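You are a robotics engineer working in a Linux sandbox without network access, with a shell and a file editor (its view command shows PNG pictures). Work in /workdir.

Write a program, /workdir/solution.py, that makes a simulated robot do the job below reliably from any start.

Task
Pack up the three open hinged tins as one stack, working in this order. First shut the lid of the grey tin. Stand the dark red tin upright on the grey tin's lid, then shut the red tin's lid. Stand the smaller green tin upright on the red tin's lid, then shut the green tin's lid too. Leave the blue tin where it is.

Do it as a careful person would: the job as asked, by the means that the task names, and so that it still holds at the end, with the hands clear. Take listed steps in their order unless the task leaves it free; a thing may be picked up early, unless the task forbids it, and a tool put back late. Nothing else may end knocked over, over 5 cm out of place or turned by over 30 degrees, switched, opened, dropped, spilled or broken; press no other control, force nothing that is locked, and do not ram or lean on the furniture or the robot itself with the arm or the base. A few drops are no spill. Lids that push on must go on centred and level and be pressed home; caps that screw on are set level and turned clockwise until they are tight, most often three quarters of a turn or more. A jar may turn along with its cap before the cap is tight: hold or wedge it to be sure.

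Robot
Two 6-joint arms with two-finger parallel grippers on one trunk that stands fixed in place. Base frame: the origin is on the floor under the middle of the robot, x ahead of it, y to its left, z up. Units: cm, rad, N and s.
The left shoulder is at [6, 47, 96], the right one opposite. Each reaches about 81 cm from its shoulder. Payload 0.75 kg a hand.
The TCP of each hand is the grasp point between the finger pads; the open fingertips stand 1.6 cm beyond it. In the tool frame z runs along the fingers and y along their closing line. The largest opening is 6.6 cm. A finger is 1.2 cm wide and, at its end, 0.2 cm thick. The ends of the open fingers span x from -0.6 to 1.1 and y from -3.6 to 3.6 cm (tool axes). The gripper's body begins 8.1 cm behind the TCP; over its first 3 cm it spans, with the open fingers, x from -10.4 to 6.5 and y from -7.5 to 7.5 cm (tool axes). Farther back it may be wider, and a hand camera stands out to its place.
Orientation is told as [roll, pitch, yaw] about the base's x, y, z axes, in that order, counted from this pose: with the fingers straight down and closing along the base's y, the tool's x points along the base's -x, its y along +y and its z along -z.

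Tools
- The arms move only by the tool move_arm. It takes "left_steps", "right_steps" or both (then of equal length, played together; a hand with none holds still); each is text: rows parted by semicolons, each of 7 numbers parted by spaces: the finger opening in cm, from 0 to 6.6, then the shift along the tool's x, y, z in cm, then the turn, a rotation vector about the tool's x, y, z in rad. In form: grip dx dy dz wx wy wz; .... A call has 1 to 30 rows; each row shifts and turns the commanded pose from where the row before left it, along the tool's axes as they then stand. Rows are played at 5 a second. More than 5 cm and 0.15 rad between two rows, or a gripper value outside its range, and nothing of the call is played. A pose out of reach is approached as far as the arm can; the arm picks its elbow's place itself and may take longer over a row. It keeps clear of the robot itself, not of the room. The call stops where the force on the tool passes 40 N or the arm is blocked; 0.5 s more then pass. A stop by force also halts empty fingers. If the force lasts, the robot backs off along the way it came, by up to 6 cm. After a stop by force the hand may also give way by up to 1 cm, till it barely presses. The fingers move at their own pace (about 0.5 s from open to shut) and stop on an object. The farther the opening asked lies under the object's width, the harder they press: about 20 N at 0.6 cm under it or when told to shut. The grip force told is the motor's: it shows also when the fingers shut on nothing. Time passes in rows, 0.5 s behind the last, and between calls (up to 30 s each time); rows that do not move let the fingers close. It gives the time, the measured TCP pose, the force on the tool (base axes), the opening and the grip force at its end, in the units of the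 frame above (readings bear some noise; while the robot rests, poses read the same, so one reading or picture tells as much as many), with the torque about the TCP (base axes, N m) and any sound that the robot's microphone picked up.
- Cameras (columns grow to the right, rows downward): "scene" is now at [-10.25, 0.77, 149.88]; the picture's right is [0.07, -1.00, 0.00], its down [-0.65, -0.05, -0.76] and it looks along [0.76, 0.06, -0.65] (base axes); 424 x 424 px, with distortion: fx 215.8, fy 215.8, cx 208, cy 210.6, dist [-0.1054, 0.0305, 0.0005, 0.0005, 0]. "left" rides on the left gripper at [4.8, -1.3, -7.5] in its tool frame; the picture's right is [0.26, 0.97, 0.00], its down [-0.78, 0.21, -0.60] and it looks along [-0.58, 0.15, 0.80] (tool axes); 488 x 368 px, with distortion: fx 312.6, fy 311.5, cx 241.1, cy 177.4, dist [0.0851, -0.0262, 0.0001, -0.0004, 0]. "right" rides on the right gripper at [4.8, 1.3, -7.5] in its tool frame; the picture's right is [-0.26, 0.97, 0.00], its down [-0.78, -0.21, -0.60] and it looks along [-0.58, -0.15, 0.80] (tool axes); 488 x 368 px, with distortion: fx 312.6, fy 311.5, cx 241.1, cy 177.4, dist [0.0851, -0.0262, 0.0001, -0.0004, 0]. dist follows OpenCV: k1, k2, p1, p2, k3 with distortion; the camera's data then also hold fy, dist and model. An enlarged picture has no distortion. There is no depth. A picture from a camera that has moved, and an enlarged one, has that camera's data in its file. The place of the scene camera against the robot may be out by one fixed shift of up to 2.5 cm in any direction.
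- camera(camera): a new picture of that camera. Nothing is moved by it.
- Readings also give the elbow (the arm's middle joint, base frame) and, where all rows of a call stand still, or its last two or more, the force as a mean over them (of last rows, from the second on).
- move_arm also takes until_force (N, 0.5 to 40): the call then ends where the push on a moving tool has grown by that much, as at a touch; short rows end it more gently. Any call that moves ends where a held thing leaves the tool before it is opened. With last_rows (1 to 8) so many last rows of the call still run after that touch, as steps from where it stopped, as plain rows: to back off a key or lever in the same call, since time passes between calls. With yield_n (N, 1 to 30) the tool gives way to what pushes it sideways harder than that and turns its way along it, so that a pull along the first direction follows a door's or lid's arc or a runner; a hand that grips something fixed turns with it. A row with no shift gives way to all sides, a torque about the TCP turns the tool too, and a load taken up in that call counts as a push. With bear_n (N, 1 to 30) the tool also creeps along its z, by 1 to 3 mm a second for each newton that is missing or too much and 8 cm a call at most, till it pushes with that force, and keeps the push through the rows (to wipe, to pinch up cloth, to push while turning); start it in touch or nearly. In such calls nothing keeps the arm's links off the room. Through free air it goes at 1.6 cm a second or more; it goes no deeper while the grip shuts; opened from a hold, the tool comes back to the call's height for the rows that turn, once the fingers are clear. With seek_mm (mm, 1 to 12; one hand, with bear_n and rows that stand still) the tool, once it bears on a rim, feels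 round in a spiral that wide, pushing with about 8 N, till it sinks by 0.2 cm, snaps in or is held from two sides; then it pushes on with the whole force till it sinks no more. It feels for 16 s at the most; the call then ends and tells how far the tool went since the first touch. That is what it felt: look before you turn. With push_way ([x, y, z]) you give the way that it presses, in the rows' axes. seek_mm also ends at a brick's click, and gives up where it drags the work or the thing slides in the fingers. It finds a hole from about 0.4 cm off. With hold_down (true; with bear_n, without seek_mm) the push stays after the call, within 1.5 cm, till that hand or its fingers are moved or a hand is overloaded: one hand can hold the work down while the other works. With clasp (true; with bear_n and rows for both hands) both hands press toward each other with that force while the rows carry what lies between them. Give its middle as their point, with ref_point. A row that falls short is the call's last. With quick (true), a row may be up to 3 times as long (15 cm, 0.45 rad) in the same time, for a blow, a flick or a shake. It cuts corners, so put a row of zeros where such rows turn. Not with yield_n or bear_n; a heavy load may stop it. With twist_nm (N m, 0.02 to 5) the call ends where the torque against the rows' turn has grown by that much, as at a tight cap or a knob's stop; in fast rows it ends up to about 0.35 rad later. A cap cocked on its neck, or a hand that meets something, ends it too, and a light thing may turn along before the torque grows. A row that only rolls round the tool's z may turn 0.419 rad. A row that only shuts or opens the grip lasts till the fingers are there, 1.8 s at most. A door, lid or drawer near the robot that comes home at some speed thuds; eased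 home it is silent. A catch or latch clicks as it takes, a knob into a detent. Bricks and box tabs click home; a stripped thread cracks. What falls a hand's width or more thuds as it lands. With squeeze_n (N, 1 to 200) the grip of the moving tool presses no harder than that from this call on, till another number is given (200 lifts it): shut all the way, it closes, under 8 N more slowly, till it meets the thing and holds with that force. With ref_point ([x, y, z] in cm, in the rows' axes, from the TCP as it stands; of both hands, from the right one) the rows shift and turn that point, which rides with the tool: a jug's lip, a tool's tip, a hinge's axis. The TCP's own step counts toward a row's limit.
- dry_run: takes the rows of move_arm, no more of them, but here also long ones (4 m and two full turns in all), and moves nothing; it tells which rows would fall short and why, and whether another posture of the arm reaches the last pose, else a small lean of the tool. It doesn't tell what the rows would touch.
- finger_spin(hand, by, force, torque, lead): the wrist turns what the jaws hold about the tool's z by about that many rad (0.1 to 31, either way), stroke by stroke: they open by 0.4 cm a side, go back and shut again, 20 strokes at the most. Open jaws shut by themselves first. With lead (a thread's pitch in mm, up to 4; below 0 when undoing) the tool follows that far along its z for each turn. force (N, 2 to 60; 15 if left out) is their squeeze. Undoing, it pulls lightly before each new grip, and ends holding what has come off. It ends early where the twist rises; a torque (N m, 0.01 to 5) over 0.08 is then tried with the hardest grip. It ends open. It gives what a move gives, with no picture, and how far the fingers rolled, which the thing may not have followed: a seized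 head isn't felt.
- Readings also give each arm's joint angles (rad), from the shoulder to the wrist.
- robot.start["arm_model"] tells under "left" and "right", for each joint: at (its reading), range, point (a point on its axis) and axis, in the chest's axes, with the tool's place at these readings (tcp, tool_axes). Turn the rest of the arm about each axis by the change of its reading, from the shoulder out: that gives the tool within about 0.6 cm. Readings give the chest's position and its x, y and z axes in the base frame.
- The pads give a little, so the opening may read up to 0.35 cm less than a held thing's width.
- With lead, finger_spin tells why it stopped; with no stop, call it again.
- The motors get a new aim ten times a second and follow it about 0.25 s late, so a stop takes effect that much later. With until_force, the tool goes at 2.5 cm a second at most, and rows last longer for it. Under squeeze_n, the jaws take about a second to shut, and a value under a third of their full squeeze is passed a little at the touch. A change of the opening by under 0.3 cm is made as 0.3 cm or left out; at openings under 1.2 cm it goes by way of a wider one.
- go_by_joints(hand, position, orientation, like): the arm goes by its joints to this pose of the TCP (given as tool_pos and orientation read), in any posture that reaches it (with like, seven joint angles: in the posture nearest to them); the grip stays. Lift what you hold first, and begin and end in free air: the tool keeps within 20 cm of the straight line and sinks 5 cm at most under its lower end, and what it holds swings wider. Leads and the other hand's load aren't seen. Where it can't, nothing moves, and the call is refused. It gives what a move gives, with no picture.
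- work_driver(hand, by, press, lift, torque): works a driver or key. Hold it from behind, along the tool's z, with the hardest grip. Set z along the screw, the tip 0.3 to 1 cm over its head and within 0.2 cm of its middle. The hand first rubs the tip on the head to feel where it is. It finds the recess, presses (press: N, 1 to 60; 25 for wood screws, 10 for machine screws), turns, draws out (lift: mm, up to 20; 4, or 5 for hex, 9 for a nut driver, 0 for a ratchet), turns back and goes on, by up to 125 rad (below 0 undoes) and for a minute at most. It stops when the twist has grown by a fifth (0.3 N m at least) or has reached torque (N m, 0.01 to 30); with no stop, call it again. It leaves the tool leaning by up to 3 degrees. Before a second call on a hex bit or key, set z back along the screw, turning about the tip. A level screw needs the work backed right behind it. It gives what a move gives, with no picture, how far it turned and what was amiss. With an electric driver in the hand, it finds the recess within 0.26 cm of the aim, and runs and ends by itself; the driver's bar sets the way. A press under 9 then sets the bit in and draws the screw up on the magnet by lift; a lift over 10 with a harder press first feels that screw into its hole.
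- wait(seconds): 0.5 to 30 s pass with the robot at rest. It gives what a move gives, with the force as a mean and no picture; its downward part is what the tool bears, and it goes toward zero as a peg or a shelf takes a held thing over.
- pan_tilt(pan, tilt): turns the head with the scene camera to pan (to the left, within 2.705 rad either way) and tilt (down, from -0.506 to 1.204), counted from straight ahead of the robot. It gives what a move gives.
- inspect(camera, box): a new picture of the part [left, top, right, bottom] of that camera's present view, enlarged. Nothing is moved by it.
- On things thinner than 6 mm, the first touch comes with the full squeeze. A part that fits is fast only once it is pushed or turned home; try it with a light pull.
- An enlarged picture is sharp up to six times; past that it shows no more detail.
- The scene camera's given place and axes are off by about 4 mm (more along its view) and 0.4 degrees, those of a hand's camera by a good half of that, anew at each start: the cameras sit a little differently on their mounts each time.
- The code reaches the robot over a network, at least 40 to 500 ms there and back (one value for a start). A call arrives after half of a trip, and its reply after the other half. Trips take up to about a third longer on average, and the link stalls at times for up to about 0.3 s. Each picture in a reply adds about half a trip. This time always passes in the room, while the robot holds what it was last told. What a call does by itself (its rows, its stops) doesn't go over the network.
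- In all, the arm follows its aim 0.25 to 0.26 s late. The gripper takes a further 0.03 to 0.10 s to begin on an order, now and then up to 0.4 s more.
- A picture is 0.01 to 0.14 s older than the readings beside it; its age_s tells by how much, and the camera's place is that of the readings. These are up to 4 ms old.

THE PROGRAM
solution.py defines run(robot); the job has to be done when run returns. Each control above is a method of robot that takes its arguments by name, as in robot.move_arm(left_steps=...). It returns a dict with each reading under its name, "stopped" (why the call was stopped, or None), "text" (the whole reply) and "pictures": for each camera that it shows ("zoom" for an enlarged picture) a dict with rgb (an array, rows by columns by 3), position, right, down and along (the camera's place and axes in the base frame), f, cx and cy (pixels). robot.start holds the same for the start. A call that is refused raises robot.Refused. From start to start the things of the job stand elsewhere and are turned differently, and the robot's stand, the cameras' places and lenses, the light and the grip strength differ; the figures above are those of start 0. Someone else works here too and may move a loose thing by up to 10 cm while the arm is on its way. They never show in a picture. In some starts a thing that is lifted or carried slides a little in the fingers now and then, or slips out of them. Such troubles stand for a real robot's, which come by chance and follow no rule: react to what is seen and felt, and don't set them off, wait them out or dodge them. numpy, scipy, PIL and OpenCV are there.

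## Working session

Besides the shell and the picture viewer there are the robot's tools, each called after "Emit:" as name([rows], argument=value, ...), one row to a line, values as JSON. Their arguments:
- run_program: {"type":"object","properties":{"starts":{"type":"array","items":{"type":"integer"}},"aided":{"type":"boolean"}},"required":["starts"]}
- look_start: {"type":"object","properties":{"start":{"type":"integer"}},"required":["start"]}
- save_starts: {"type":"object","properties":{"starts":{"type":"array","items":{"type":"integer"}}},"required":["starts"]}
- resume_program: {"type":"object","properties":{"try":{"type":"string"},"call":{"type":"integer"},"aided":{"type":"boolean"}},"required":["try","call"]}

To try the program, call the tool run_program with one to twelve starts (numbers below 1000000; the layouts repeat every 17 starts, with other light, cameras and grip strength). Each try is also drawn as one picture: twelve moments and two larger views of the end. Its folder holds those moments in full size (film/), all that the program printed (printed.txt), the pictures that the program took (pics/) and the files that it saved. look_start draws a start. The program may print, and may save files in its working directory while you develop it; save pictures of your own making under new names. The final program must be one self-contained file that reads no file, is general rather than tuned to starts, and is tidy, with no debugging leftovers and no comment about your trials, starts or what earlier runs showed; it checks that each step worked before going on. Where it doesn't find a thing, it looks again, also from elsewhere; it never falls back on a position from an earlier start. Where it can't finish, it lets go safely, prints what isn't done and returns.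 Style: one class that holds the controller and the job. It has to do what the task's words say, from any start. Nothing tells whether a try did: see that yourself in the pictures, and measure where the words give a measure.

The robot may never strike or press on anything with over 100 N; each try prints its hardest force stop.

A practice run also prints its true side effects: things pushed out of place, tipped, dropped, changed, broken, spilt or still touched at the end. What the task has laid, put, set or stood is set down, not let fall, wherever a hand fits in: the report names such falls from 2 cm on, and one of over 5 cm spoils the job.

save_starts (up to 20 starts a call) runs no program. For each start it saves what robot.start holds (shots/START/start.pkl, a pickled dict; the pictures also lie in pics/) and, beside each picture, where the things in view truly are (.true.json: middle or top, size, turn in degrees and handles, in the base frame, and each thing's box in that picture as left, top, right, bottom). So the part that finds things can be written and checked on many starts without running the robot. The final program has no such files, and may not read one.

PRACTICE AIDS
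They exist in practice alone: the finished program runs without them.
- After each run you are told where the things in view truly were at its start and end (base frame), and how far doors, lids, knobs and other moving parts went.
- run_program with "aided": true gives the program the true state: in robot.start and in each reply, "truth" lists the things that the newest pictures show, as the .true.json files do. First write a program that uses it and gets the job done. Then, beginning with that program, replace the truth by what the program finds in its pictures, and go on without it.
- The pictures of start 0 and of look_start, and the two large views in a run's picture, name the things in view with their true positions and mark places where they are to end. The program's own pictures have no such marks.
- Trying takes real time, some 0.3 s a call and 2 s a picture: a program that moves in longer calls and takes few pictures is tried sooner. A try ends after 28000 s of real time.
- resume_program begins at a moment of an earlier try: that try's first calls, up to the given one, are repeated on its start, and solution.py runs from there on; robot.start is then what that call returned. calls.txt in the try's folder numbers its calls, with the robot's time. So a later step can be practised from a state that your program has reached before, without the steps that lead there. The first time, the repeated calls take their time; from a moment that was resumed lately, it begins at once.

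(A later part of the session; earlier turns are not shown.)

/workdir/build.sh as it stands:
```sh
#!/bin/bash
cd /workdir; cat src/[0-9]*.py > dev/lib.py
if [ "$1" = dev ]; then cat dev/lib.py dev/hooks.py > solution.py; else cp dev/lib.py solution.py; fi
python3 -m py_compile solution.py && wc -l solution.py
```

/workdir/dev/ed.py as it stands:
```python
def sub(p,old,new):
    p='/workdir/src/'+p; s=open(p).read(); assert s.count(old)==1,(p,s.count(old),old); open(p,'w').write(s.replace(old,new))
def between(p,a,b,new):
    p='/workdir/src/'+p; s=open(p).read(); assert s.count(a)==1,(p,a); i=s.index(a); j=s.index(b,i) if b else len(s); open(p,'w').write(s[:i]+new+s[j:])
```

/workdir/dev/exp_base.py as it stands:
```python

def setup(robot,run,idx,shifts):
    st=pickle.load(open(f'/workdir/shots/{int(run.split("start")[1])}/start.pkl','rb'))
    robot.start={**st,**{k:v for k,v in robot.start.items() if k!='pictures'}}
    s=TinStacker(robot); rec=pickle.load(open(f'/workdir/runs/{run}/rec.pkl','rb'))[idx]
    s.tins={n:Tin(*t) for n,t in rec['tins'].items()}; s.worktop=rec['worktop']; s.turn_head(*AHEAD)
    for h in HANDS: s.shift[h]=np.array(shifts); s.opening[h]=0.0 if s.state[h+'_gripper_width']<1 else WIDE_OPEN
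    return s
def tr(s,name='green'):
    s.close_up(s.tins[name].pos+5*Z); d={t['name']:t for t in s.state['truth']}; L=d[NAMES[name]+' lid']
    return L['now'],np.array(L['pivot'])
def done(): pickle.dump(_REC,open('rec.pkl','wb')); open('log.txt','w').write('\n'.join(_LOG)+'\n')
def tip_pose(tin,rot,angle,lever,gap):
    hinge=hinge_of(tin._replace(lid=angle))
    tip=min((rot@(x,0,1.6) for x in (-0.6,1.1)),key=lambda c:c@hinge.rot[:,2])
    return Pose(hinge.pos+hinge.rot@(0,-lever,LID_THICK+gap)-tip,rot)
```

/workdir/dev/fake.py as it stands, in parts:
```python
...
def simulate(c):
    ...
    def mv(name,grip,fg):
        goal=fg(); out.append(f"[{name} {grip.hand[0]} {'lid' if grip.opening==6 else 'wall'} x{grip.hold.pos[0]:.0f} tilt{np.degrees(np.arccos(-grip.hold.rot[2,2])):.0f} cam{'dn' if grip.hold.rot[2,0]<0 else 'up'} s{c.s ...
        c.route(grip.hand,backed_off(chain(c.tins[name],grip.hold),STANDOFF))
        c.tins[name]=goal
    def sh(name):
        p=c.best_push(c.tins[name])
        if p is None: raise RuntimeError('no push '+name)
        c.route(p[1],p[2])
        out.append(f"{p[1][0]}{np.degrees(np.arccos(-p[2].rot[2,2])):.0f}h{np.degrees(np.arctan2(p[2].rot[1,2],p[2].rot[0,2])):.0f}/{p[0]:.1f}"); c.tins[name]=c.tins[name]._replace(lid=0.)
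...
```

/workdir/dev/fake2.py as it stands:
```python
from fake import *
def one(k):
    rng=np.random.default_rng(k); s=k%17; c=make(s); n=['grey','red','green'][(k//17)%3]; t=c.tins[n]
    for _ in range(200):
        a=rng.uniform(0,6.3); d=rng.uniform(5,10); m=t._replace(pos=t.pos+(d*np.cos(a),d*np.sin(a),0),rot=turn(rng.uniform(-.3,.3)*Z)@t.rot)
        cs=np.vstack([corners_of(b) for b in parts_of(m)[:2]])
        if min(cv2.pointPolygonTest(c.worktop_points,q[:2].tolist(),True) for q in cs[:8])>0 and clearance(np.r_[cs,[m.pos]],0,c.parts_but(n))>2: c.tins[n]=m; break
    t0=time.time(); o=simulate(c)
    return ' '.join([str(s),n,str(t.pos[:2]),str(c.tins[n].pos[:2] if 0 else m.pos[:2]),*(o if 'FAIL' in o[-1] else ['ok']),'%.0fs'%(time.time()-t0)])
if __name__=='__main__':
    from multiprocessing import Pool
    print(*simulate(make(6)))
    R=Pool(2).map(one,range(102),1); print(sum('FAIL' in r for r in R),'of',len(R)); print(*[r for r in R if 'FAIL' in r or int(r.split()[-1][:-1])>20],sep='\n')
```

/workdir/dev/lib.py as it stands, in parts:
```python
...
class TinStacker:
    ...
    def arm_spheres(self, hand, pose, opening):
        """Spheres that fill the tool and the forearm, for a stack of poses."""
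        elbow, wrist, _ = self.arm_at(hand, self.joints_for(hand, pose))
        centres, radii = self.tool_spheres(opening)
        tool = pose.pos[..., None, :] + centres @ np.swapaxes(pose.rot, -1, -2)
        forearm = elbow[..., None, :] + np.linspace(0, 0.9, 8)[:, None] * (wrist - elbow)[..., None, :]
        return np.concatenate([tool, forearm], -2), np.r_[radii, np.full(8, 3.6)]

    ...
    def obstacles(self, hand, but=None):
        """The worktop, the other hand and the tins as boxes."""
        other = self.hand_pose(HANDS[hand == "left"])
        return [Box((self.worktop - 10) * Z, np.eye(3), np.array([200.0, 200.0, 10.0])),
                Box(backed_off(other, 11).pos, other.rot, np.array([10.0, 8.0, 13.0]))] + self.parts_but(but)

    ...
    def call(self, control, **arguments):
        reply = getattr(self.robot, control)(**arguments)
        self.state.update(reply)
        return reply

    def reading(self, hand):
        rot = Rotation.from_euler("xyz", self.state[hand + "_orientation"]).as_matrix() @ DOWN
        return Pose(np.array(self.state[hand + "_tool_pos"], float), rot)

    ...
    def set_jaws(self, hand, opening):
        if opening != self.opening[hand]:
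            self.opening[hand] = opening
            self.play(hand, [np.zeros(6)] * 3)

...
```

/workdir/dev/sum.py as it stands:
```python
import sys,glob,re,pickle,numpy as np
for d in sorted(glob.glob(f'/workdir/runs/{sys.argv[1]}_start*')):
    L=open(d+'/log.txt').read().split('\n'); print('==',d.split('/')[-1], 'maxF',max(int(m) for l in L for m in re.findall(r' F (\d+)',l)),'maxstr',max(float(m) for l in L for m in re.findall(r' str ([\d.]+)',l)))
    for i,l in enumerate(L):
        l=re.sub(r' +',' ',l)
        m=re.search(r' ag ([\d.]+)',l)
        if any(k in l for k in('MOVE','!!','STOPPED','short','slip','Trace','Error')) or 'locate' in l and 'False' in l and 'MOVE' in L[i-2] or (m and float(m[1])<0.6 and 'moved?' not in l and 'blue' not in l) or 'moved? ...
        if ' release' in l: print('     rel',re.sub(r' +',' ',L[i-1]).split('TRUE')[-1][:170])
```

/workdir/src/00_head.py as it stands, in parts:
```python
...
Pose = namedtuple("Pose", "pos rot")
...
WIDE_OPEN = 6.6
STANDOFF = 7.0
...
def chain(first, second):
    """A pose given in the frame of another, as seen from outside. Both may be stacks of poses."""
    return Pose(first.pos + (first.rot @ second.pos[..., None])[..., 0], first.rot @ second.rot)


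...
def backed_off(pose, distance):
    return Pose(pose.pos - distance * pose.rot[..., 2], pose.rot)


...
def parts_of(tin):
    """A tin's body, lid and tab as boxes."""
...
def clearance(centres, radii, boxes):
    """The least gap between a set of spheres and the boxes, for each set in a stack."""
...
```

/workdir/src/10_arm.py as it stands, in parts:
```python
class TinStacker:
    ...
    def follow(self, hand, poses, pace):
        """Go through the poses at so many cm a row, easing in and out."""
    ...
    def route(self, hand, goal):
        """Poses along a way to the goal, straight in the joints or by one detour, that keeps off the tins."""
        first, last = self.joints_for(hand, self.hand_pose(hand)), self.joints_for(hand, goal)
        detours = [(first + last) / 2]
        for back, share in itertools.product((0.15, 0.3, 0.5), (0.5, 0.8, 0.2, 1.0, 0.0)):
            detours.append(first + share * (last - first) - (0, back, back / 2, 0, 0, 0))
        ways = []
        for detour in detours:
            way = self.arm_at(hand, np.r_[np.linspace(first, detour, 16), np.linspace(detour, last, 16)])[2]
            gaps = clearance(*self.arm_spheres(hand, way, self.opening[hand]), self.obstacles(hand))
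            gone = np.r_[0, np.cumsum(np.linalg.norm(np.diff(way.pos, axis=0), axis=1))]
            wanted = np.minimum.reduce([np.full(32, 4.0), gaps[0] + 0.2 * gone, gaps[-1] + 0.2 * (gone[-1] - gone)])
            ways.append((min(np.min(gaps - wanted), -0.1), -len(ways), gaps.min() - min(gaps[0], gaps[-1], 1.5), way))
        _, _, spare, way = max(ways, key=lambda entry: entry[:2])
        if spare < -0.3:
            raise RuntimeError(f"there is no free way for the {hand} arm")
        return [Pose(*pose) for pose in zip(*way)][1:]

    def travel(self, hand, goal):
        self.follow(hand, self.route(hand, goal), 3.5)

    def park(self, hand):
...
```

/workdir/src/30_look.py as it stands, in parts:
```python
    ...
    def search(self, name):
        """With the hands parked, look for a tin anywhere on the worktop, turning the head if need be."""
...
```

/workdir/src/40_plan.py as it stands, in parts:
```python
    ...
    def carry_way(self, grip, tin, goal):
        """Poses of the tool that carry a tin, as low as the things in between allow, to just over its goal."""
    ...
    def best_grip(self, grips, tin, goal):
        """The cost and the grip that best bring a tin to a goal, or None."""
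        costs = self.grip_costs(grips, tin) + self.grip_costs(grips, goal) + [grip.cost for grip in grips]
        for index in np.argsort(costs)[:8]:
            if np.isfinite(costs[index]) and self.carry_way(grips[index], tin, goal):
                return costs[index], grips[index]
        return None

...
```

```bash
cd /workdir/dev && python3 - <<'E'
from ed import *
between('40_plan.py','            if strain > 1.3 or (best','            gaps += [clearance(spheres[12:]','''            if facing < 0.2 or strain > 1.3 or (best and cost > best[0]):
                continue
            centres, radii = self.arm_spheres(hand, poses, 0.0)
            others = self.obstacles(hand, tin.name)
            gaps = [clearance(centres, radii, others).min(),
                    clearance(*self.arm_spheres(hand, way[0], WIDE_OPEN), others + parts_of(tin)) + 0.7,
                    clearance(*self.arm_spheres(hand, start, WIDE_OPEN), others + parts_of(tin)) - 1]
''')
E
cd .. && ./build.sh dev && cd dev && OMP_NUM_THREADS=1 python3 fake.py | sed 's/ cam.. s[0-9./]*//g; s/ x-\?[0-9]//g'; OMP_NUM_THREADS=1 python3 fake2.py 2>&1 | tail -n +2 | cut -c1-250
```

```text
1225 solution.py
0 l55h15/0.8 [red l lid tilt27 ->(41,10,90)] l55h-15/0.7 [green r lid tilt43 ->(38,-18,120)] [green r lid tilt71 ->(41,10,90)] l55h-15/0.7 2s
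1 l40h-30/0.9 [red l lid tilt43 ->(53,12,90)] l55h-15/0.8 [green r lid tilt52 ->(50,-10,90)] [green l lid tilt71 ->(53,12,90)] l55h-30/0.8 2s
2 r70h15/0.8 [red l lid tilt27 ->(34,5,90)] l55h-15/0.7 [green r wall tilt50 ->(34,5,90)] l70h-15/0.7 1s
3 l55h15/0.9 [red l lid tilt35 ->(48,10,90)] l55h-15/0.7 [green r wall tilt40 ->(46,-14,90)] [green l lid tilt62 ->(48,10,90)] l70h-15/0.8 1s
4 l40h-30/0.9 [red l lid tilt43 ->(46,5,90)] l55h-15/0.8 [green r lid tilt27 ->(46,-18,120)] [green r lid tilt71 ->(46,5,90)] l70h-15/0.8 1s
5 r70h15/0.8 [red l lid tilt35 ->(38,5,90)] l55h-15/0.7 [green r wall tilt10 ->(38,-18,90)] [green r lid tilt62 ->(38,5,90)] l70h-15/0.7 2s
6 l70h15/0.9 [red l lid tilt35 ->(49,10,90)] l55h-15/0.7 [green r lid tilt27 ->(46,-10,90)] [green l lid tilt62 ->(49,10,90)] l70h-15/0.8 2s
7 l55h15/0.8 [red l lid tilt35 ->(53,17,90)] l40h-15/0.8 [green r lid tilt27 ->(38,-2,150)] [green l lid tilt62 ->(53,17,90)] l55h-15/0.7 3s
8 l40h-30/0.9 [red l lid tilt35 ->(53,15,90)] l55h0/0.8 [green r wall tilt50 ->(50,-6,90)] [green l lid tilt62 ->(53,15,90)] l55h-15/0.7 1s
9 r40h15/0.8 [red r lid tilt62 ->(53,-10,90)] r55h15/0.7 [green r lid tilt71 ->(53,-10,90)] r70h15/0.9 1s
10 r70h15/0.8 [red l lid tilt27 ->(35,5,90)] l55h-15/0.7 [green r lid tilt43 ->(35,5,90)] l70h-15/0.7 1s
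11 l70h0/1.0 [red l lid tilt43 ->(50,5,90)] l55h-15/0.8 [green r wall tilt10 ->(46,-22,-0)] [green r lid tilt71 ->(50,5,90)] l70h-15/0.8 2s
12 l40h-30/0.9 [red l lid tilt43 ->(53,12,90)] l55h-15/0.8 [green l lid tilt52 ->(53,12,90)] l55h-30/0.8 1s
13 l55h15/0.8 [red l lid tilt35 ->(53,16,90)] l55h0/0.8 [green l lid tilt52 ->(53,16,90)] l55h-15/0.7 1s
14 r70h15/0.9 [red l lid tilt62 ->(53,0,90)] l70h-15/1.1 [green r lid tilt43 ->(58,-22,90)] [green r lid tilt71 ->(53,0,90)] r70h30/1.3 2s
15 l40h-30/0.9 [red l lid tilt43 ->(47,5,90)] l55h-15/0.8 [green r lid tilt71 ->(47,5,90)] l70h-15/0.8 1s
16 l40h-30/0.9 [red l lid tilt43 ->(53,10,90)] l55h-15/0.7 [green r lid tilt35 ->(48,-10,90)] [green l lid tilt71 ->(53,10,90)] l70h-15/0.8 4s
3 of 102
14 grey [53.   0.1] [56.4 -5.8] ok 48s
6 green [ 54.7  -18.27] [ 62.56 -15.17] l70h15/0.9 [red l lid x0 tilt35 camup s0.0/0.0 ->(49,10,90)] l55h-15/0.7 FAIL no hand can bring the green tin to the red one 2s
8 grey [53. 15.] [62.86 15.36] l55h0/1.1 [red l lid x1 tilt71 camup s0.0/0.3 ->(63,15,91)] l70h0/0.9 FAIL no hand can bring the green tin to the red one 15s
0 green [ 36.  -15.5] [ 43.08 -13.47] l55h15/0.8 [red l lid x0 tilt27 camdn s0.0/0.0 ->(41,10,90)] l55h-15/0.7 [green r wall x0 tilt10 camup s0.1/0.0 ->(38,-18,-0)] [green r lid x0 tilt71 camdn s0.0/0.4 ->(41,10,90)] FAIL there is no free way for the
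```

```bash
cd /workdir/dev && python3 - <<'E'
from ed import *
sub('10_arm.py','''that keeps off the tins."""''','''that keeps off the tins; or None."""''')
sub('10_arm.py','''        if spare < -0.3:
            raise RuntimeError(f"there is no free way for the {hand} arm")
        return [Pose(*pose) for pose in zip(*way)][1:]

    def travel(self, hand, goal):
        self.follow(hand, self.route(hand, goal), 3.5)
''','''        return [Pose(*pose) for pose in zip(*way)][1:] if spare > -0.3 else None

    def travel(self, hand, goal):
        way = self.route(hand, goal)
        if way is None:
            raise RuntimeError(f"there is no free way for the {hand} arm")
        self.follow(hand, way, 3.5)
''')
sub('40_plan.py','''            if np.isfinite(costs[index]) and self.carry_way(grips[index], tin, goal):
                return costs[index], grips[index]
''','''            grip = grips[index]
            if (np.isfinite(costs[index]) and self.carry_way(grip, tin, goal)
                    and self.route(grip.hand, backed_off(chain(tin, grip.hold), STANDOFF))):
                return costs[index], grip
''')
s=open('fake.py').read().replace("c.route(grip.hand,backed_off(chain(c.tins[name],grip.hold),STANDOFF))","assert c.route(grip.hand,backed_off(chain(c.tins[name],grip.hold),STANDOFF))").replace("c.route(p[1],p[2])","assert c.route(p[1],p[2])"); open('fake.py','w').write(s)
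E
cd .. && ./build.sh dev && cd dev && OMP_NUM_THREADS=1 python3 fake2.py 2>&1 | tail -n +2 | cut -c1-150
```

```text
1228 solution.py
2 of 102
14 grey [53.   0.1] [56.4 -5.8] ok 50s
6 green [ 54.7  -18.27] [ 62.56 -15.17] l70h15/0.9 [red l lid x0 tilt35 camup s0.0/0.0 ->(49,10,90)] l55h-15/0.7 FAIL no hand can bring the green tin 
8 grey [53. 15.] [62.86 15.36] l55h0/1.1 [red l lid x1 tilt71 camup s0.0/0.3 ->(63,15,91)] l70h0/0.9 FAIL no hand can bring the green tin to the red o
```

Emit:
run_program(starts=[1003,2024,3045,4066,5087,6108,7129,8150], aided=true)

```text
start 1003: the program ran to its end; ended at 322 s after 242 calls; force stops 0; side effects: none; picture: runs/017_start1003/film.png
truly, at the start (base frame, cm): pocket change tin lid middle [34.6, 10.0, 101.4], turned to 108.0 degrees (shut 0.0, open 108.0); mending tin middle [38.9, 28.0, 94.2], turned 90.0 degrees; mending tin lid middle [32.6, 28.0, 101.4], turned to 108.0 degrees (shut 0.0, open 108.0); plant label tin middle [36.0, -15.5, 94.7], turned -87.0 degrees; plant label tin lid middle [41.6, -15.2, 101.9], turned to 108.0 degrees (shut 0.0, open 108.0); thread spool middle [40.2, 23.1, 93.6], turned 97.0 degrees; thread spool middle [40.2, 27.4, 93.6], turned 83.0 degrees; pocket change tin middle [40.9, 10.0, 94.2], turned 90.0 degrees; brass token middle [42.8, 13.2, 92.0], turned 86.0 degrees; brass token middle [42.5, 5.4, 92.0], turned 90.0 degrees; plant label middle [37.7, -15.3, 92.0], turned -87.0 degrees; flower bulb tin lid middle [63.1, 10.0, 98.4], turned to -0.0 degrees (shut 0.0, open 108.0)
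truly, at the end (base frame, cm): pocket change tin lid middle [41.1, 10.0, 97.3], turned to -0.0 degrees (shut 0.0, open 108.0); mending tin middle [40.6, 10.0, 100.5], turned 90.0 degrees; mending tin lid middle [40.8, 10.0, 103.6], turned to -0.0 degrees (shut 0.0, open 108.0); plant label tin middle [40.8, 9.5, 107.3], turned 90.0 degrees; plant label tin lid middle [41.0, 9.5, 110.9], turned to -0.0 degrees (shut 0.0, open 108.0); thread spool middle [41.9, 9.3, 99.9], turned 84.0 degrees
truly, parts that move: pocket change tin lid turns from 0 (shut) to 108 (open) degrees: 108 at the start, -0 to 108 on the way, -0 at the end; mending tin lid turns from 0 (shut) to 108 (open) degrees: 108 at the start, -0 to 108 on the way, -0 at the end; plant label tin lid turns from 0 (shut) to 108 (open) degrees: 108 at the start, -0 to 108 on the way, -0 at the end; flower bulb tin lid turns from 0 (shut) to 108 (open) degrees: -0 at the start, -0 to -0 on the way, -0 at the end; food box cabinet drawer slides from 0 (shut) to 392 (open) mm: 0 at the start, 0 to 0 on the way, 0 at the end; pan cabinet drawer slides from 0 (shut) to 392 (open) mm: 0 at the start, 0 to 0 on the way, 0 at the end
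The three tins are stacked and shut.

start 2024: the program ran to its end; ended at 264 s after 222 calls; force stops 0; side effects: none; picture: runs/017_start2024/film.png
truly, at the start (base frame, cm): pocket change tin lid middle [46.7, 12.0, 101.4], turned to 108.0 degrees (shut 0.0, open 108.0); mending tin middle [51.0, 30.0, 94.2], turned 90.0 degrees; mending tin lid middle [44.7, 30.0, 101.4], turned to 108.0 degrees (shut 0.0, open 108.0); plant label tin middle [50.8, -8.7, 94.7], turned 34.0 degrees; plant label tin lid middle [47.6, -4.1, 101.9], turned to 108.0 degrees (shut 0.0, open 108.0); pan cabinet drawer middle [48.5, 59.0, 77.0], slid to 0.0 (shut 0.0, open 39.2)
truly, at the end (base frame, cm): pocket change tin lid middle [53.2, 12.0, 97.3], turned to -0.0 degrees (shut 0.0, open 108.0); mending tin middle [53.1, 12.2, 100.5], turned 90.0 degrees; mending tin lid middle [53.3, 12.2, 103.6], turned to -0.0 degrees (shut 0.0, open 108.0); plant label tin middle [53.5, 12.7, 107.3], turned 89.0 degrees; plant label tin lid middle [53.7, 12.7, 110.9], turned to -0.0 degrees (shut 0.0, open 108.0)
truly, parts that move: pocket change tin lid turns from 0 (shut) to 108 (open) degrees: 108 at the start, -0 to 108 on the way, -0 at the end; mending tin lid turns from 0 (shut) to 108 (open) degrees: 108 at the start, -0 to 108 on the way, -0 at the end; plant label tin lid turns from 0 (shut) to 108 (open) degrees: 108 at the start, -0 to 108 on the way, -0 at the end; pan cabinet drawer slides from 0 (shut) to 392 (open) mm: 0 at the start, 0 to 0 on the way, 0 at the end; food box cabinet drawer slides from 0 (shut) to 392 (open) mm: 0 at the start, 0 to 0 on the way, 0 at the end; flower bulb tin lid turns from 0 (shut) to 108 (open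) degrees: -0 at the start, -0 to -0 on the way, -0 at the end
The three tins are stacked and shut.

start 3045: the program ran to its end; ended at 241 s after 205 calls; force stops 0; side effects: none; picture: runs/017_start3045/film.png
truly, at the start (base frame, cm): pocket change tin lid middle [27.5, 5.0, 101.4], turned to 108.0 degrees (shut 0.0, open 108.0); mending tin middle [31.8, 23.0, 94.2], turned 90.0 degrees; mending tin lid middle [25.5, 23.0, 101.4], turned to 108.0 degrees (shut 0.0, open 108.0); plant label tin middle [39.6, -15.3, 94.7], turned -14.0 degrees; plant label tin lid middle [40.9, -9.8, 101.9], turned to 108.0 degrees (shut 0.0, open 108.0); thread spool middle [33.1, 22.4, 93.6], turned 83.0 degrees; thread spool middle [33.1, 18.1, 93.6], turned 97.0 degrees; brass token middle [35.7, 8.2, 92.0], turned 86.0 degrees; pocket change tin middle [33.8, 5.0, 94.2], turned 90.0 degrees; brass token middle [35.6, 4.1, 92.0], turned 93.0 degrees; brass token middle [35.4, 0.4, 92.0], turned 90.0 degrees; plant label middle [38.9, -17.5, 92.0], turned -14.0 degrees; flower bulb tin lid middle [56.0, 5.0, 98.4], turned to -0.0 degrees (shut 0.0, open 108.0); plant label middle [39.4, -15.6, 92.0], turned -13.0 degrees; plant label middle [39.9, -13.6, 92.0], turned -14.0 degrees; flower bulb tin middle [55.8, 5.0, 94.7], turned 90.0 degrees
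truly, at the end (base frame, cm): pocket change tin lid middle [34.0, 5.0, 97.3], turned to -0.0 degrees (shut 0.0, open 108.0); mending tin middle [33.9, 5.0, 100.5], turned 91.0 degrees; mending tin lid middle [34.1, 5.0, 103.6], turned to -0.0 degrees (shut 0.0, open 108.0); plant label tin middle [34.4, 4.6, 107.3], turned 92.0 degrees; plant label tin lid middle [34.6, 4.6, 110.9], turned to -0.0 degrees (shut 0.0, open 108.0)
truly, parts that move: pocket change tin lid turns from 0 (shut) to 108 (open) degrees: 108 at the start, -0 to 108 on the way, -0 at the end; mending tin lid turns from 0 (shut) to 108 (open) degrees: 108 at the start, -0 to 108 on the way, -0 at the end; plant label tin lid turns from 0 (shut) to 108 (open) degrees: 108 at the start, -0 to 108 on the way, -0 at the end; flower bulb tin lid turns from 0 (shut) to 108 (open) degrees: -0 at the start, -0 to -0 on the way, -0 at the end; pan cabinet drawer slides from 0 (shut) to 392 (open) mm: 0 at the start, 0 to 0 on the way, 0 at the end; food box cabinet drawer slides from 0 (shut) to 392 (open) mm: 0 at the start, 0 to 0 on the way, 0 at the end
The three tins are stacked and shut.

start 4066: the program ran to its end; ended at 280 s after 233 calls; force stops 0; side effects: none; picture: runs/017_start4066/film.png
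truly, at the start (base frame, cm): pocket change tin lid middle [41.7, 10.0, 101.4], turned to 108.0 degrees (shut 0.0, open 108.0); mending tin middle [46.0, 28.0, 94.2], turned 90.0 degrees; mending tin lid middle [39.7, 28.0, 101.4], turned to 108.0 degrees (shut 0.0, open 108.0); plant label tin middle [49.5, -10.8, 94.7], turned 14.0 degrees; plant label tin lid middle [48.2, -5.3, 101.9], turned to 108.0 degrees (shut 0.0, open 108.0); thread spool middle [47.3, 23.1, 93.6], turned 97.0 degrees
truly, at the end (base frame, cm): pocket change tin lid middle [48.2, 10.0, 97.3], turned to -0.0 degrees (shut 0.0, open 108.0); mending tin middle [49.0, 10.4, 100.5], turned 88.0 degrees; mending tin lid middle [49.2, 10.4, 103.6], turned to -0.0 degrees (shut 0.0, open 108.0); plant label tin middle [49.4, 10.8, 107.3], turned 88.0 degrees; plant label tin lid middle [49.6, 10.8, 110.9], turned to -0.0 degrees (shut 0.0, open 108.0)
truly, parts that move: pocket change tin lid turns from 0 (shut) to 108 (open) degrees: 108 at the start, -0 to 108 on the way, -0 at the end; mending tin lid turns from 0 (shut) to 108 (open) degrees: 108 at the start, -0 to 108 on the way, -0 at the end; plant label tin lid turns from 0 (shut) to 108 (open) degrees: 108 at the start, -0 to 108 on the way, -0 at the end; flower bulb tin lid turns from 0 (shut) to 108 (open) degrees: -0 at the start, -0 to -0 on the way, -0 at the end; food box cabinet drawer slides from 0 (shut) to 392 (open) mm: 0 at the start, 0 to 0 on the way, 0 at the end; pan cabinet drawer slides from 0 (shut) to 392 (open) mm: 0 at the start, 0 to 0 on the way, 0 at the end
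The three tins are stacked and shut.

start 5087: the program ran to its end; ended at 309 s after 244 calls; force stops 0; side effects: none; picture: runs/017_start5087/film.png
truly, at the start (base frame, cm): pocket change tin lid middle [40.1, 5.0, 101.4], turned to 108.0 degrees (shut 0.0, open 108.0); mending tin middle [44.4, 23.0, 94.2], turned 90.0 degrees; mending tin lid middle [38.1, 23.0, 101.4], turned to 108.0 degrees (shut 0.0, open 108.0); plant label tin middle [51.7, -18.8, 94.7], turned -172.0 degrees; plant label tin lid middle [52.5, -24.4, 101.9], turned to 108.0 degrees (shut 0.0, open 108.0)
truly, at the end (base frame, cm): pocket change tin lid middle [46.6, 5.0, 97.3], turned to -0.0 degrees (shut 0.0, open 108.0); mending tin middle [46.4, 5.3, 100.5], turned 91.0 degrees; mending tin lid middle [46.6, 5.3, 103.6], turned to -0.0 degrees (shut 0.0, open 108.0); plant label tin middle [46.9, 4.6, 107.3], turned 92.0 degrees; plant label tin lid middle [47.1, 4.7, 110.9], turned to -0.0 degrees (shut 0.0, open 108.0)
truly, parts that move: pocket change tin lid turns from 0 (shut) to 108 (open) degrees: 108 at the start, -0 to 108 on the way, -0 at the end; mending tin lid turns from 0 (shut) to 108 (open) degrees: 108 at the start, -0 to 108 on the way, -0 at the end; plant label tin lid turns from 0 (shut) to 108 (open) degrees: 108 at the start, -0 to 108 on the way, -0 at the end; flower bulb tin lid turns from 0 (shut) to 108 (open) degrees: -0 at the start, -0 to -0 on the way, -0 at the end; food box cabinet drawer slides from 0 (shut) to 392 (open) mm: 0 at the start, 0 to 0 on the way, 0 at the end; pan cabinet drawer slides from 0 (shut) to 392 (open) mm: 0 at the start, 0 to 0 on the way, 0 at the end
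The three tins are stacked and shut.

start 6108: the program ran to its end; ended at 284 s after 243 calls; force stops 0; side effects: none; picture: runs/017_start6108/film.png
truly, at the start (base frame, cm): pocket change tin lid middle [32.1, 5.0, 101.4], turned to 108.0 degrees (shut 0.0, open 108.0); mending tin middle [36.4, 23.0, 94.2], turned 90.0 degrees; mending tin lid middle [30.1, 23.0, 101.4], turned to 108.0 degrees (shut 0.0, open 108.0); plant label tin middle [40.3, -14.2, 94.7], turned -10.0 degrees; plant label tin lid middle [41.3, -8.7, 101.9], turned to 108.0 degrees (shut 0.0, open 108.0); thread spool middle [37.7, 22.4, 93.6], turned 83.0 degrees; thread spool middle [37.7, 18.1, 93.6], turned 97.0 degrees; plant label middle [39.8, -16.4, 92.0], turned -10.0 degrees; plant label middle [40.1, -14.5, 92.0], turned -9.0 degrees; plant label middle [40.4, -12.5, 92.0], turned -10.0 degrees; pan cabinet drawer middle [48.5, 39.0, 77.0], slid to 0.0 (shut 0.0, open 39.2)
truly, at the end (base frame, cm): pocket change tin lid middle [38.6, 5.0, 97.3], turned to -0.0 degrees (shut 0.0, open 108.0); mending tin middle [38.5, 5.1, 100.5], turned 90.0 degrees; mending tin lid middle [38.7, 5.1, 103.6], turned to -0.0 degrees (shut 0.0, open 108.0); plant label tin middle [39.1, 4.9, 107.3], turned 89.0 degrees; plant label tin lid middle [39.3, 4.9, 110.9], turned to -0.0 degrees (shut 0.0, open 108.0)
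truly, parts that move: pocket change tin lid turns from 0 (shut) to 108 (open) degrees: 108 at the start, -0 to 108 on the way, -0 at the end; mending tin lid turns from 0 (shut) to 108 (open) degrees: 108 at the start, -0 to 108 on the way, -0 at the end; plant label tin lid turns from 0 (shut) to 108 (open) degrees: 108 at the start, -0 to 108 on the way, -0 at the end; pan cabinet drawer slides from 0 (shut) to 392 (open) mm: 0 at the start, 0 to 0 on the way, 0 at the end; flower bulb tin lid turns from 0 (shut) to 108 (open) degrees: -0 at the start, -0 to -0 on the way, -0 at the end; food box cabinet drawer slides from 0 (shut) to 392 (open) mm: 0 at the start, 0 to 0 on the way, 0 at the end
The three tins are stacked and shut.

start 7129: the program ran to its end; ended at 466 s after 332 calls; force stops 0; side effects: none; picture: runs/017_start7129/film.png
truly, at the start (base frame, cm): pocket change tin lid middle [42.9, 10.0, 101.4], turned to 108.0 degrees (shut 0.0, open 108.0); mending tin middle [47.2, 28.0, 94.2], turned 90.0 degrees; mending tin lid middle [40.9, 28.0, 101.4], turned to 108.0 degrees (shut 0.0, open 108.0); plant label tin middle [54.7, -18.3, 94.7], turned 113.0 degrees; plant label tin lid middle [49.5, -20.5, 101.9], turned to 108.0 degrees (shut 0.0, open 108.0); thread spool middle [48.5, 23.1, 93.6], turned 97.0 degrees
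truly, at the end (base frame, cm): pocket change tin lid middle [49.4, 10.0, 97.3], turned to -0.0 degrees (shut 0.0, open 108.0); mending tin middle [48.6, 10.0, 100.5], turned 92.0 degrees; mending tin lid middle [48.8, 10.1, 103.6], turned to -0.0 degrees (shut 0.0, open 108.0); plant label tin middle [48.8, 10.4, 107.3], turned 92.0 degrees; plant label tin lid middle [49.0, 10.4, 110.9], turned to -0.0 degrees (shut 0.0, open 108.0)
truly, parts that move: pocket change tin lid turns from 0 (shut) to 108 (open) degrees: 108 at the start, -0 to 108 on the way, -0 at the end; mending tin lid turns from 0 (shut) to 108 (open) degrees: 108 at the start, -0 to 108 on the way, -0 at the end; plant label tin lid turns from 0 (shut) to 108 (open) degrees: 108 at the start, -0 to 108 on the way, -0 at the end; flower bulb tin lid turns from 0 (shut) to 108 (open) degrees: -0 at the start, -0 to -0 on the way, -0 at the end; food box cabinet drawer slides from 0 (shut) to 392 (open) mm: 0 at the start, 0 to 0 on the way, 0 at the end; pan cabinet drawer slides from 0 (shut) to 392 (open) mm: 0 at the start, 0 to 0 on the way, 0 at the end
The three tins are stacked and shut.

start 8150: the program ran to its end; ended at 265 s after 240 calls; force stops 0; side effects: none; picture: runs/017_start8150/film.png
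truly, at the start (base frame, cm): pocket change tin lid middle [46.7, 17.2, 101.4], turned to 108.0 degrees (shut 0.0, open 108.0); mending tin middle [51.0, 35.2, 94.2], turned 90.0 degrees; mending tin lid middle [44.7, 35.2, 101.4], turned to 108.0 degrees (shut 0.0, open 108.0); plant label tin middle [37.0, -0.3, 94.7], turned 174.0 degrees; plant label tin lid middle [36.4, -5.9, 101.9], turned to 108.0 degrees (shut 0.0, open 108.0); thread spool middle [52.3, 30.3, 93.6], turned 97.0 degrees; thread spool middle [52.3, 34.6, 93.6], turned 83.0 degrees; pocket change tin middle [53.0, 17.2, 94.2], turned 90.0 degrees; plant label middle [37.4, 2.0, 92.0], turned 174.0 degrees; plant label middle [37.2, 0.0, 92.0], turned 175.0 degrees; plant label middle [37.0, -2.0, 92.0], turned 174.0 degrees
truly, at the end (base frame, cm): pocket change tin lid middle [53.2, 17.2, 97.3], turned to -0.0 degrees (shut 0.0, open 108.0); mending tin middle [52.9, 17.7, 100.5], turned 91.0 degrees; mending tin lid middle [53.1, 17.7, 103.6], turned to -0.0 degrees (shut 0.0, open 108.0); plant label tin middle [53.4, 17.8, 107.3], turned 91.0 degrees; plant label tin lid middle [53.7, 17.8, 110.9], turned to -0.0 degrees (shut 0.0, open 108.0); thread spool middle [54.6, 17.0, 99.9], turned 84.0 degrees
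truly, parts that move: pocket change tin lid turns from 0 (shut) to 108 (open) degrees: 108 at the start, -0 to 108 on the way, -0 at the end; mending tin lid turns from 0 (shut) to 108 (open) degrees: 108 at the start, -0 to 108 on the way, -0 at the end; plant label tin lid turns from 0 (shut) to 108 (open) degrees: 108 at the start, -0 to 108 on the way, -0 at the end; flower bulb tin lid turns from 0 (shut) to 108 (open) degrees: -0 at the start, -0 to -0 on the way, -0 at the end; pan cabinet drawer slides from 0 (shut) to 392 (open) mm: 0 at the start, 0 to 0 on the way, 0 at the end; food box cabinet drawer slides from 0 (shut) to 392 (open) mm: 0 at the start, 0 to 0 on the way, 0 at the end
The three tins are stacked and shut.
```

```bash
cd /workdir; python3 dev/sum.py 017 | cut -c1-140 | sed 's/ x \[.*//'; grep -h "tab#" runs/017_start*/log.txt | awk '{printf "%s %s %s %s %s %s| ", $3,$4,$5,$6,$7,$8}'; echo; grep -n "stopover\|STACK\|SHUT" runs/017_start7129/log.txt
```

```text
== 017_start1003 maxF 28 maxstr 0.81
 68.7 MOVE red left  z [-0.34 -0.29 -0.89]
     rel  [40.6, 10.1] foot 97.95 yaw 90.0 tilt 1 lid 108.0 w 0.64
 163.0 MOVE green right  z [-0.64 -0.25 -0.72]
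     rel  [37.7, -18.7] foot 91.55 yaw 121.0 tilt 1 lid 108.0 w 0.64
 219.2 MOVE green right  z [ 0.94 -0.1 -0.33]
 226.0 locate#61 right False [0.28 0.17 1.34] [0. 0. 0.]
     rel  [40.8, 9.5] foot 104.05 yaw 90.0 tilt 1 lid 108.0 w 0.64
== 017_start2024 maxF 21 maxstr 0.76
 58.8 MOVE red left  z [-0.64 -0.23 -0.73]
     rel  [53.0, 12.2] foot 97.85 yaw 90.0 tilt 1 lid 108.0 w 0.67
 139.2 MOVE green right  z [ 0.77 -0.19 -0.61]
     rel  [45.6, -9.5] foot 92.25 yaw 90.0 tilt 0 lid 108.0 w 0.67
 183.4 MOVE green left  z [-0.94 -0.1 -0.33]
 191.0 locate#62 left False [-0.08 0.08 -0.29] [0. 0. 0.]
     rel  [53.3, 12.4] foot 104.35 yaw 90.0 tilt 1 lid 108.0 w 0.67
== 017_start3045 maxF 29 maxstr 1.15
 65.9 MOVE red left  z [-0.34 -0.28 -0.9 ]
     rel  [33.9, 5.0] foot 97.75 yaw 91.0 tilt 1 lid 108.0 w 0.65
 152.3 MOVE green right  z [ 0.77 0. -0.64]
 173.3 held#59 green [ 38.66 -10.97 106.09] yaw 16.4 tilt 2.4 lid 108.7 ag 0.59 TRUE [37.8, -9.8] foot 105.35 yaw 16.0 tilt 1 lid 107.7 w 0.
     rel  [34.3, 4.7] foot 104.55 yaw 92.0 tilt 1 lid 108.0 w 0.25
== 017_start4066 maxF 24 maxstr 1.1
 58.8 MOVE red left  z [-0.5 -0.27 -0.82]
 75.4 held#32 red [45.91 28.59 93.85] yaw 90.8 tilt 1.9 lid 108.2 ag 0.53 TRUE [45.9, 28.0] foot 93.45 yaw 90.0 tilt 2 lid 108.0 w 0.67
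     rel  [49.0, 10.4] foot 97.75 yaw 88.0 tilt 0 lid 108.0 w 0.67
 153.0 MOVE green right  z [ 0.5 0. -0.87]
     rel  [41.7, -10.0] foot 91.45 yaw 87.0 tilt 0 lid 107.9 w 0.25
 198.6 MOVE green left  z [-0.77 -0.2 -0.61]
     rel  [49.3, 10.7] foot 104.55 yaw 89.0 tilt 0 lid 108.0 w 0.67
== 017_start5087 maxF 32 maxstr 0.78
 63.8 MOVE red left  z [-0.64 -0.23 -0.73]
     rel  [46.4, 5.2] foot 97.95 yaw 90.0 tilt 1 lid 108.0 w 0.65
 154.9 MOVE green right  z [-0.34 -0.28 -0.9 ]
     rel  [44.0, -15.3] foot 91.55 yaw 119.0 tilt 2 lid 107.8 w 0.65
 211.6 MOVE green right  z [ 0.94 -0.1 -0.33]
 218.2 locate#62 right False [1.37 0.89 0.8 ] [0. 0. 0.]
     rel  [47.2, 5.4] foot 105.15 yaw 90.0 tilt 1 lid 108.0 w 0.65
== 017_start6108 maxF 24 maxstr 0.75
 62.2 MOVE red left  z [-0.5 -0.27 -0.82]
     rel  [38.5, 5.2] foot 97.85 yaw 90.0 tilt 1 lid 108.0 w 0.65
 146.8 MOVE green right  z [ 0.17 0. -0.98]
     rel  [39.2, -17.4] foot 91.45 yaw 30.0 tilt 0 lid 108.0 w 0.25
 191.5 MOVE green right  z [ 0.87 -0.16 -0.48]
     rel  [39.1, 4.9] foot 104.05 yaw 89.0 tilt 0 lid 107.9 w 0.65
== 017_start7129 maxF 30 maxstr 1.06
 67.3 MOVE red left  z [-0.64 -0.23 -0.73]
 95.0 held#36 red [ 49.91 8.59 101.48] yaw 89.6 tilt 0.3 lid 108.0 ag 0.56 TRUE [49.3, 9.6] foot 100.45 yaw 90.0 tilt 0 lid 108.0 w 0.66
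     rel  [49.2, 10.1] foot 98.35 yaw 90.0 tilt 1 lid 108.0 w 0.66
 161.5 MOVE green right  z [ 0.34 -0.28 -0.9 ]
     rel  [47.0, -11.1] foot 91.45 yaw 92.0 tilt 1 lid 108.0 w 0.66
 215.5 MOVE green left  z [-0.87 -0.14 -0.48]
 224.1 locate#63 left False [ 0.32 -0.7 1.7 ] [0. 0. 0.]
     rel  [49.4, 30.8] foot 91.45 yaw 92.0 tilt 0 lid 108.0 w 0.66
 279.6 MOVE green left  z [-0.77 -0.19 -0.61]
     rel  [48.8, 10.2] foot 104.55 yaw 92.0 tilt 1 lid 108.0 w 0.66
== 017_start8150 maxF 24 maxstr 0.75
 3.1 search#13 grey [53.76 16.11 92.12] yaw 90.3 tilt 0.0 lid 107.4 ag 0.00 lid 108.0 
 14.5 track#20 True grey [53.92 16.17 91.97] yaw 90.3 tilt 0.0 lid 107.2 ag 0.56 lid 108.0 
 23.5 track#25 True grey [53.92 16.14 91.97] yaw 90.1 tilt 0.0 lid 107.4 ag 0.56 lid 108.0 
 59.8 track#31 True grey [53.95 16.11 91.97] yaw 89.7 tilt 0.0 lid 0.7 ag 0.56 lid -0.0 
 59.8 MOVE red left  z [-0.5 -0.26 -0.82]
     rel  [53.3, 17.6] foot 98.05 yaw 90.0 tilt 1 lid 108.0 w 0.65
 137.0 track#53 True grey [54.06 16.32 91.97] yaw 92.7 tilt 0.0 lid 0.0 ag 0.54 lid -0.0 
 137.0 MOVE green right  z [-0.34 -0.3 -0.89]
     rel  [37.2, -0.7] foot 92.65 yaw 150.0 tilt 1 lid 108.0 w 0.65
 178.6 MOVE green left  z [-0.87 -0.16 -0.48]
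 185.4 locate#67 left False [ 0.54 -0.92 0.82] [0. 0. 0.]
 194.0 held#70 green [37.91 -2.99 94.2 ] yaw 156.4 tilt 0.5 lid 108.1 ag 0.00 TRUE [37.2, -2.0] foot 93.75 yaw 157.0 tilt 2 lid 108.0 w 0.65
     rel  [53.4, 17.9] foot 104.05 yaw 91.0 tilt 0 lid 107.9 w 0.65
0.58 [-0.4 0.92 -0.41]  | 0.65 [ 0.13 1.12 -0.61] | 0.66 [ 0.11 0.94 -0.57] | 0.82 [0.25 0.21 0.62]  | 0.76 [-0.04 -0.39 -0.1 ] | 0.86 [-0.22 -0.53 0.65]  | 0.69 [-0.01 -0.84 0.33]  | 0.73 [ 0.04 1.31 -0.84] | 0.83 [ 0.35 0.85 -0.95] | 0.60 [-0.05 0.11 0.51]  | 0.63 [0.02 0.25 0.3 ] | 0.74 [0.01 0.03 0.17]  | 0.76 [0.1 0.17 0.13]  | 0.79 [0. 0.04 0.17]  | 0.87 [-0.04 0.05 0.16]  | 0.68 [-0.66 0.21 1.82]  | 0.69 [0.02 0.33 1.55]  | 0.71 [-0.44 0.32 1.69]  | 0.76 [ 0.04 -0.28 0.55] | 0.72 [-0.03 -0.05 1.49]  | 0.78 [-0. -0.03 1.63]  | 0.71 [-0.12 0.28 -0.24]  | 0.72 [-0.08 0.12 -0.37]  | 0.82 [-0. -0.04 -0.17]  | 
19:  26.1 SHUT grey call 28
46:  67.3 STACK red grey call 54
89: 120.3 SHUT red call 97
116: 161.5 STACK green red call 123
117: 161.5  stopover 4 None 0.4s
118: 161.5  stopover 2 green [ 48.   -12.    92.11] yaw 92.1 tilt 0.0 lid 107.3 3.6s
156: 215.5 STACK green red call 161
157: 215.5  stopover 4 green [50.   30.   92.11] yaw 92.1 tilt 0.0 lid 106.6 0.6s
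200: 279.6 STACK green red call 204
243: 335.0 SHUT green call 247
272: 376.2 SHUT green call 275
300: 419.7 SHUT green call 303
```

```bash
cd /workdir && sed -n '243,330p' runs/017_start7129/log.txt | sed 's/  */ /g' | grep -v "True \(red\|grey\|blue\)\|blue" | cut -c1-135 | awk 'NR<=22 || /track|SHUT|heard|tab/ || (NR>36 && NR<46)'; for s in 2024 5087 8150; do echo == $s; python3 - $s <<'E'
import sys,re
L=[re.sub(' +',' ',l) for l in open(f'/workdir/runs/017_start{sys.argv[1]}/log.txt')]
k=[i for i,l in enumerate(L) if ' release' in l][{'2024':1,'5087':2,'8150':1}[sys.argv[1]]]
for l in L[k-15:k]:
    m=re.search(r'mv . \[.* ([\d.]+) ?\] err \[.* (-?[\d.]+) ?\].* F (\d+)',l)
    print('  z %.2f F%s'%(float(m[1])+float(m[2]),m[3]) if m else '\n'+l.strip()[:150],end='')
print()
E
done
```

```text
 335.0 SHUT green call 247
 340.9 mv l [ 34.92 10.39 121.94] err [-0.45 0.24 -0.49] 1.7 F 16 str 0.00
 340.9 moved?#92 False green [ 49.95 9.53 104.66] yaw 91.7 tilt 0.0 lid 107.1 ag 0.75 TRUE [48.8, 10.4] foot 104.05 yaw 92.0 tilt 0 lid
 342.9 mv l [ 37.68 9.64 118.93] err [-0.1 -0.37 0.68] 1.0 F 8 str 0.00
 343.9 mv l [ 37.68 9.64 118.93] err [ 0.17 -0.19 -0.57] 0.3 F 13 str 0.00
 344.8 mv l [ 37.68 9.64 118.93] err [ 0.09 -0.09 -0.76] 0.9 F 6 str 0.00
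 344.8 tab#93 0.78 [-0. -0.03 1.63]
 346.9 jaws l 0.0 0.0 16.3
 348.7 mv l [ 39.78 9.71 119.61] err [-0.35 0.24 0.86] 0.9 F 20 str 0.00
 349.6 mv l [ 39.78 9.71 119.61] err [0.01 0.06 0.47] 0.7 F 7 str 0.00
 350.6 mv l [ 39.78 9.71 119.61] err [ 0.08 -0.06 0.1 ] 0.3 F 6 str 0.00
 352.5 mv l [ 42.98 9.8 120.35] err [-0.13 0.26 -0.79] 1.1 F 20 str 0.13
 354.3 mv l [ 44.93 9.86 120.34] err [ 0.01 -0.2 0.04] 0.2 F 22 str 0.32
 355.8 mv l [ 43.32 9.81 120.37] err [ 0.79 -0.77 -1.03] 1.1 F 23 str 0.26
 357.4 mv l [ 43.24 9.81 118.36] err [-0.09 0.24 0.03] 0.5 F 21 str 0.02
 359.3 mv l [ 45.96 9.89 117.97] err [-0.58 0.56 0.95] 1.0 F 20 str 0.10
 361.2 mv l [ 48.4 9.68 118.65] err [-0.04 -0.24 0.13] 0.8 F 23 str 0.37
 362.8 mv l [ 49.26 9.7 117.27] err [0.03 0.06 0.6 ] 0.3 F 9 str 0.34
 364.3 mv l [ 49.65 9.71 115.85] err [0.03 0.04 0.01] 0.4 F 9 str 0.22
 365.7 mv l [ 49.64 9.71 114.79] err [ 0.09 -0.09 -0.25] 0.2 F 10 str 0.14
 366.6 ~ heard: thud
 366.6 mv l [ 49.49 9.71 114.05] err [ 0.23 0.02 -0.56] 0.8 F 13 str 0.08
 376.2 track#94 True green [ 49.99 9.44 104.67] yaw 91.7 tilt 0.0 lid 3.2 ag 0.78 TRUE [48.8, 10.4] foot 104.05 yaw 92.0 tilt 0 lid -0.
 376.2 SHUT green call 275
 394.5 mv l [ 43.36 9.72 120.37] err [ 0.64 -0.66 -1.16] 1.1 F 20 str 0.11
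 395.8 mv l [ 43.28 9.72 118.36] err [0.03 0.08 0.08] 0.4 F 20 str 0.00
 397.6 mv l [ 46. 9.8 117.97] err [-0.65 0.64 1.06] 1.0 F 18 str 0.00
 399.5 mv l [ 48.44 9.59 118.65] err [ 0.08 -0.25 -0.08] 0.6 F 21 str 0.24
 401.0 mv l [ 49.3 9.61 117.27] err [0.03 0.12 0.73] 0.8 F 8 str 0.20
 402.8 mv l [ 49.69 9.62 115.85] err [ 0.07 -0.04 -0.04] 0.6 F 8 str 0.13
 404.2 mv l [ 49.68 9.62 114.8 ] err [ 0.11 -0.21 0.26] 0.8 F 22 str 0.05
 405.6 mv l [ 49.53 9.62 114.06] err [0.08 0.12 0.97] 1.3 F 23 str 0.00
 407.3 mv l [ 49.53 9.62 113.26] err [-0.08 0.24 1.73] 2.3 F 19 str 0.00
 419.7 track#99 True green [ 50.03 9.46 104.67] yaw 91.1 tilt 0.0 lid 3.1 ag 0.78 TRUE [48.8, 10.4] foot 104.05 yaw 92.0 tilt 0 lid -0.
 419.7 SHUT green call 303
 463.9 track#104 True green [ 50. 9.44 104.67] yaw 92.1 tilt 0.0 lid 2.6 ag 0.81 TRUE [48.8, 10.4] foot 104.05 yaw 92.0 tilt 0 lid -0.0
== 2024
  z 104.96 F9  z 105.22 F13
160.2 held#54 green [50.78 -9.34 93.37] yaw 34.7 tilt 1.4 lid 107.4 ag 1.00 TRUE [50.9, -8.8] foot 93.55 yaw 34.0 tilt 1 lid 108.0 w 0.67  z 106.43 F19  z 106.19 F14
164.1 held#55 green [ 46.26 -10.35 93.69] yaw 91.9 tilt 1.2 lid 107.4 ag 1.00 TRUE [46.3, -9.7] foot 93.85 yaw 92.0 tilt 1 lid 108.0 w 0.67  z 104.69 F18  z 105.01 F17
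166.4 held#56 green [46.05 -9.85 92.49] yaw 90.5 tilt 0.4 lid 107.5 ag 1.00 TRUE [46.0, -9.3] foot 92.75 yaw 90.0 tilt 0 lid 108.0 w 0.67  z 104.73 F16  z 104.34 F11  z 104.40 F4  z 104.44 F2  z 104.52 F12
172.7 held#57 green [ 45.77 -10.16 91.81] yaw 90.0 tilt 0.6 lid 107.5 ag 1.00 TRUE [45.6, -9.5] foot 92.25 yaw 90.0 tilt 0 lid 108.0 w 0.67
== 5087
  z 116.00 F27  z 116.10 F15
244.9 held#71 green [ 48.57 6.78 105.06] yaw 90.7 tilt 0.3 lid 108.5 ag 0.85 TRUE [47.2, 5.3] foot 104.15 yaw 90.0 tilt 1 lid 108.0 w 0.65  z 116.41 F10  z 116.74 F10
247.2 held#72 green [ 48.53 6.85 105.96] yaw 90.9 tilt 0.3 lid 108.5 ag 0.85 TRUE [47.3, 5.3] foot 104.95 yaw 90.0 tilt 1 lid 108.0 w 0.65  z 117.09 F8  z 117.15 F6  z 117.21 F6  z 117.19 F8  z 117.11 F2  z 117.06 F8  z 116.67 F5  z 117.15 F25
257.8 held#73 green [ 48.49 6.86 106.18] yaw 91.1 tilt 0.5 lid 108.6 ag 0.85 TRUE [47.2, 5.4] foot 105.15 yaw 90.0 tilt 1 lid 108.0 w 0.65
== 8150

156.1 held#59 green [38.07 -1.91 94.29] yaw 150.6 tilt 0.8 lid 108.4 ag 1.00 TRUE [37.5, -0.6] foot 93.75 yaw 151.0 tilt 1 lid 108.0 w 0.65  z 105.65 F10
157.5 held#60 green [38.33 -2. 93.08] yaw 150.0 tilt 0.6 lid 108.2 ag 0.82 TRUE [37.5, -0.6] foot 92.85 yaw 150.0 tilt 1 lid 108.0 w 0.65  z 104.86 F19  z 105.24 F11  z 106.17 F10
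160.7 held#61 green [37.84 -1.96 93.73] yaw 150.8 tilt 0.3 lid 108.3 ag 0.95 TRUE [37.0, -0.6] foot 93.45 yaw 151.0 tilt 1 lid 108.0 w 0.65  z 105.98 F24  z 105.53 F22  z 105.39 F19  z 104.90 F18  z 104.93 F11  z 104.81 F11  z 105.37 F14
169.0 held#62 green [38.11 -2.01 92.82] yaw 150.4 tilt 0.2 lid 108.3 ag 0.74 TRUE [37.2, -0.7] foot 92.65 yaw 150.0 tilt 1 lid 108.0 w 0.65
```

```bash
cd /workdir && grep -n " 24[67]\.\| 248\." runs/017_start5087/calls.txt; grep -n " 16[01]\." runs/017_start8150/calls.txt; cat > dev/exp4.py <<'E'
def run(robot):
    s=setup(robot,'017_start5087',72,[0,0,0]); hand='right'
    def st(tag):
        a,p=tr(s); print(tag,'foot %.2f'%(p[2]-6.6),p[:2],a,s.reading(hand).pos,s.state[hand+'_force'])
    st('0')
    for k in range(2):
        t=s.state['time_s']; way=s.reading(hand).rot.T@-Z
        r=s.call('move_arm',right_steps='; '.join(['0 0 0 0 0 0 0']*12),bear_n=2,push_way=way.tolist()); print(r['text'][:300].split('time_s')[0], s.state['time_s']-t); st('bear')
    s.set_jaws(hand,6.0); st('open')
E
sed -i 's/st=pickle.load(open(f.\/workdir\/shots\/{int(run.split("start")\[1\])}\/start.pkl/st=pickle.load(open(f'"'"'\/workdir\/shots\/{int(run.split("start")[1])%17}\/start.pkl/' dev/exp_base.py; grep pkl dev/exp_base.py | head -1; cat dev/lib.py dev/hooks.py dev/exp_base.py dev/exp4.py > solution.py
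```

```text
198:198 246.2 s move_arm
199:199 247.2 s move_arm
200:200 247.4 s inspect
201:201 248.9 s move_arm
151:151 160.7 s move_arm
152:152 160.8 s inspect
    st=pickle.load(open(f'/workdir/shots/{int(run.split("start")[1])%17}/start.pkl','rb'))
```

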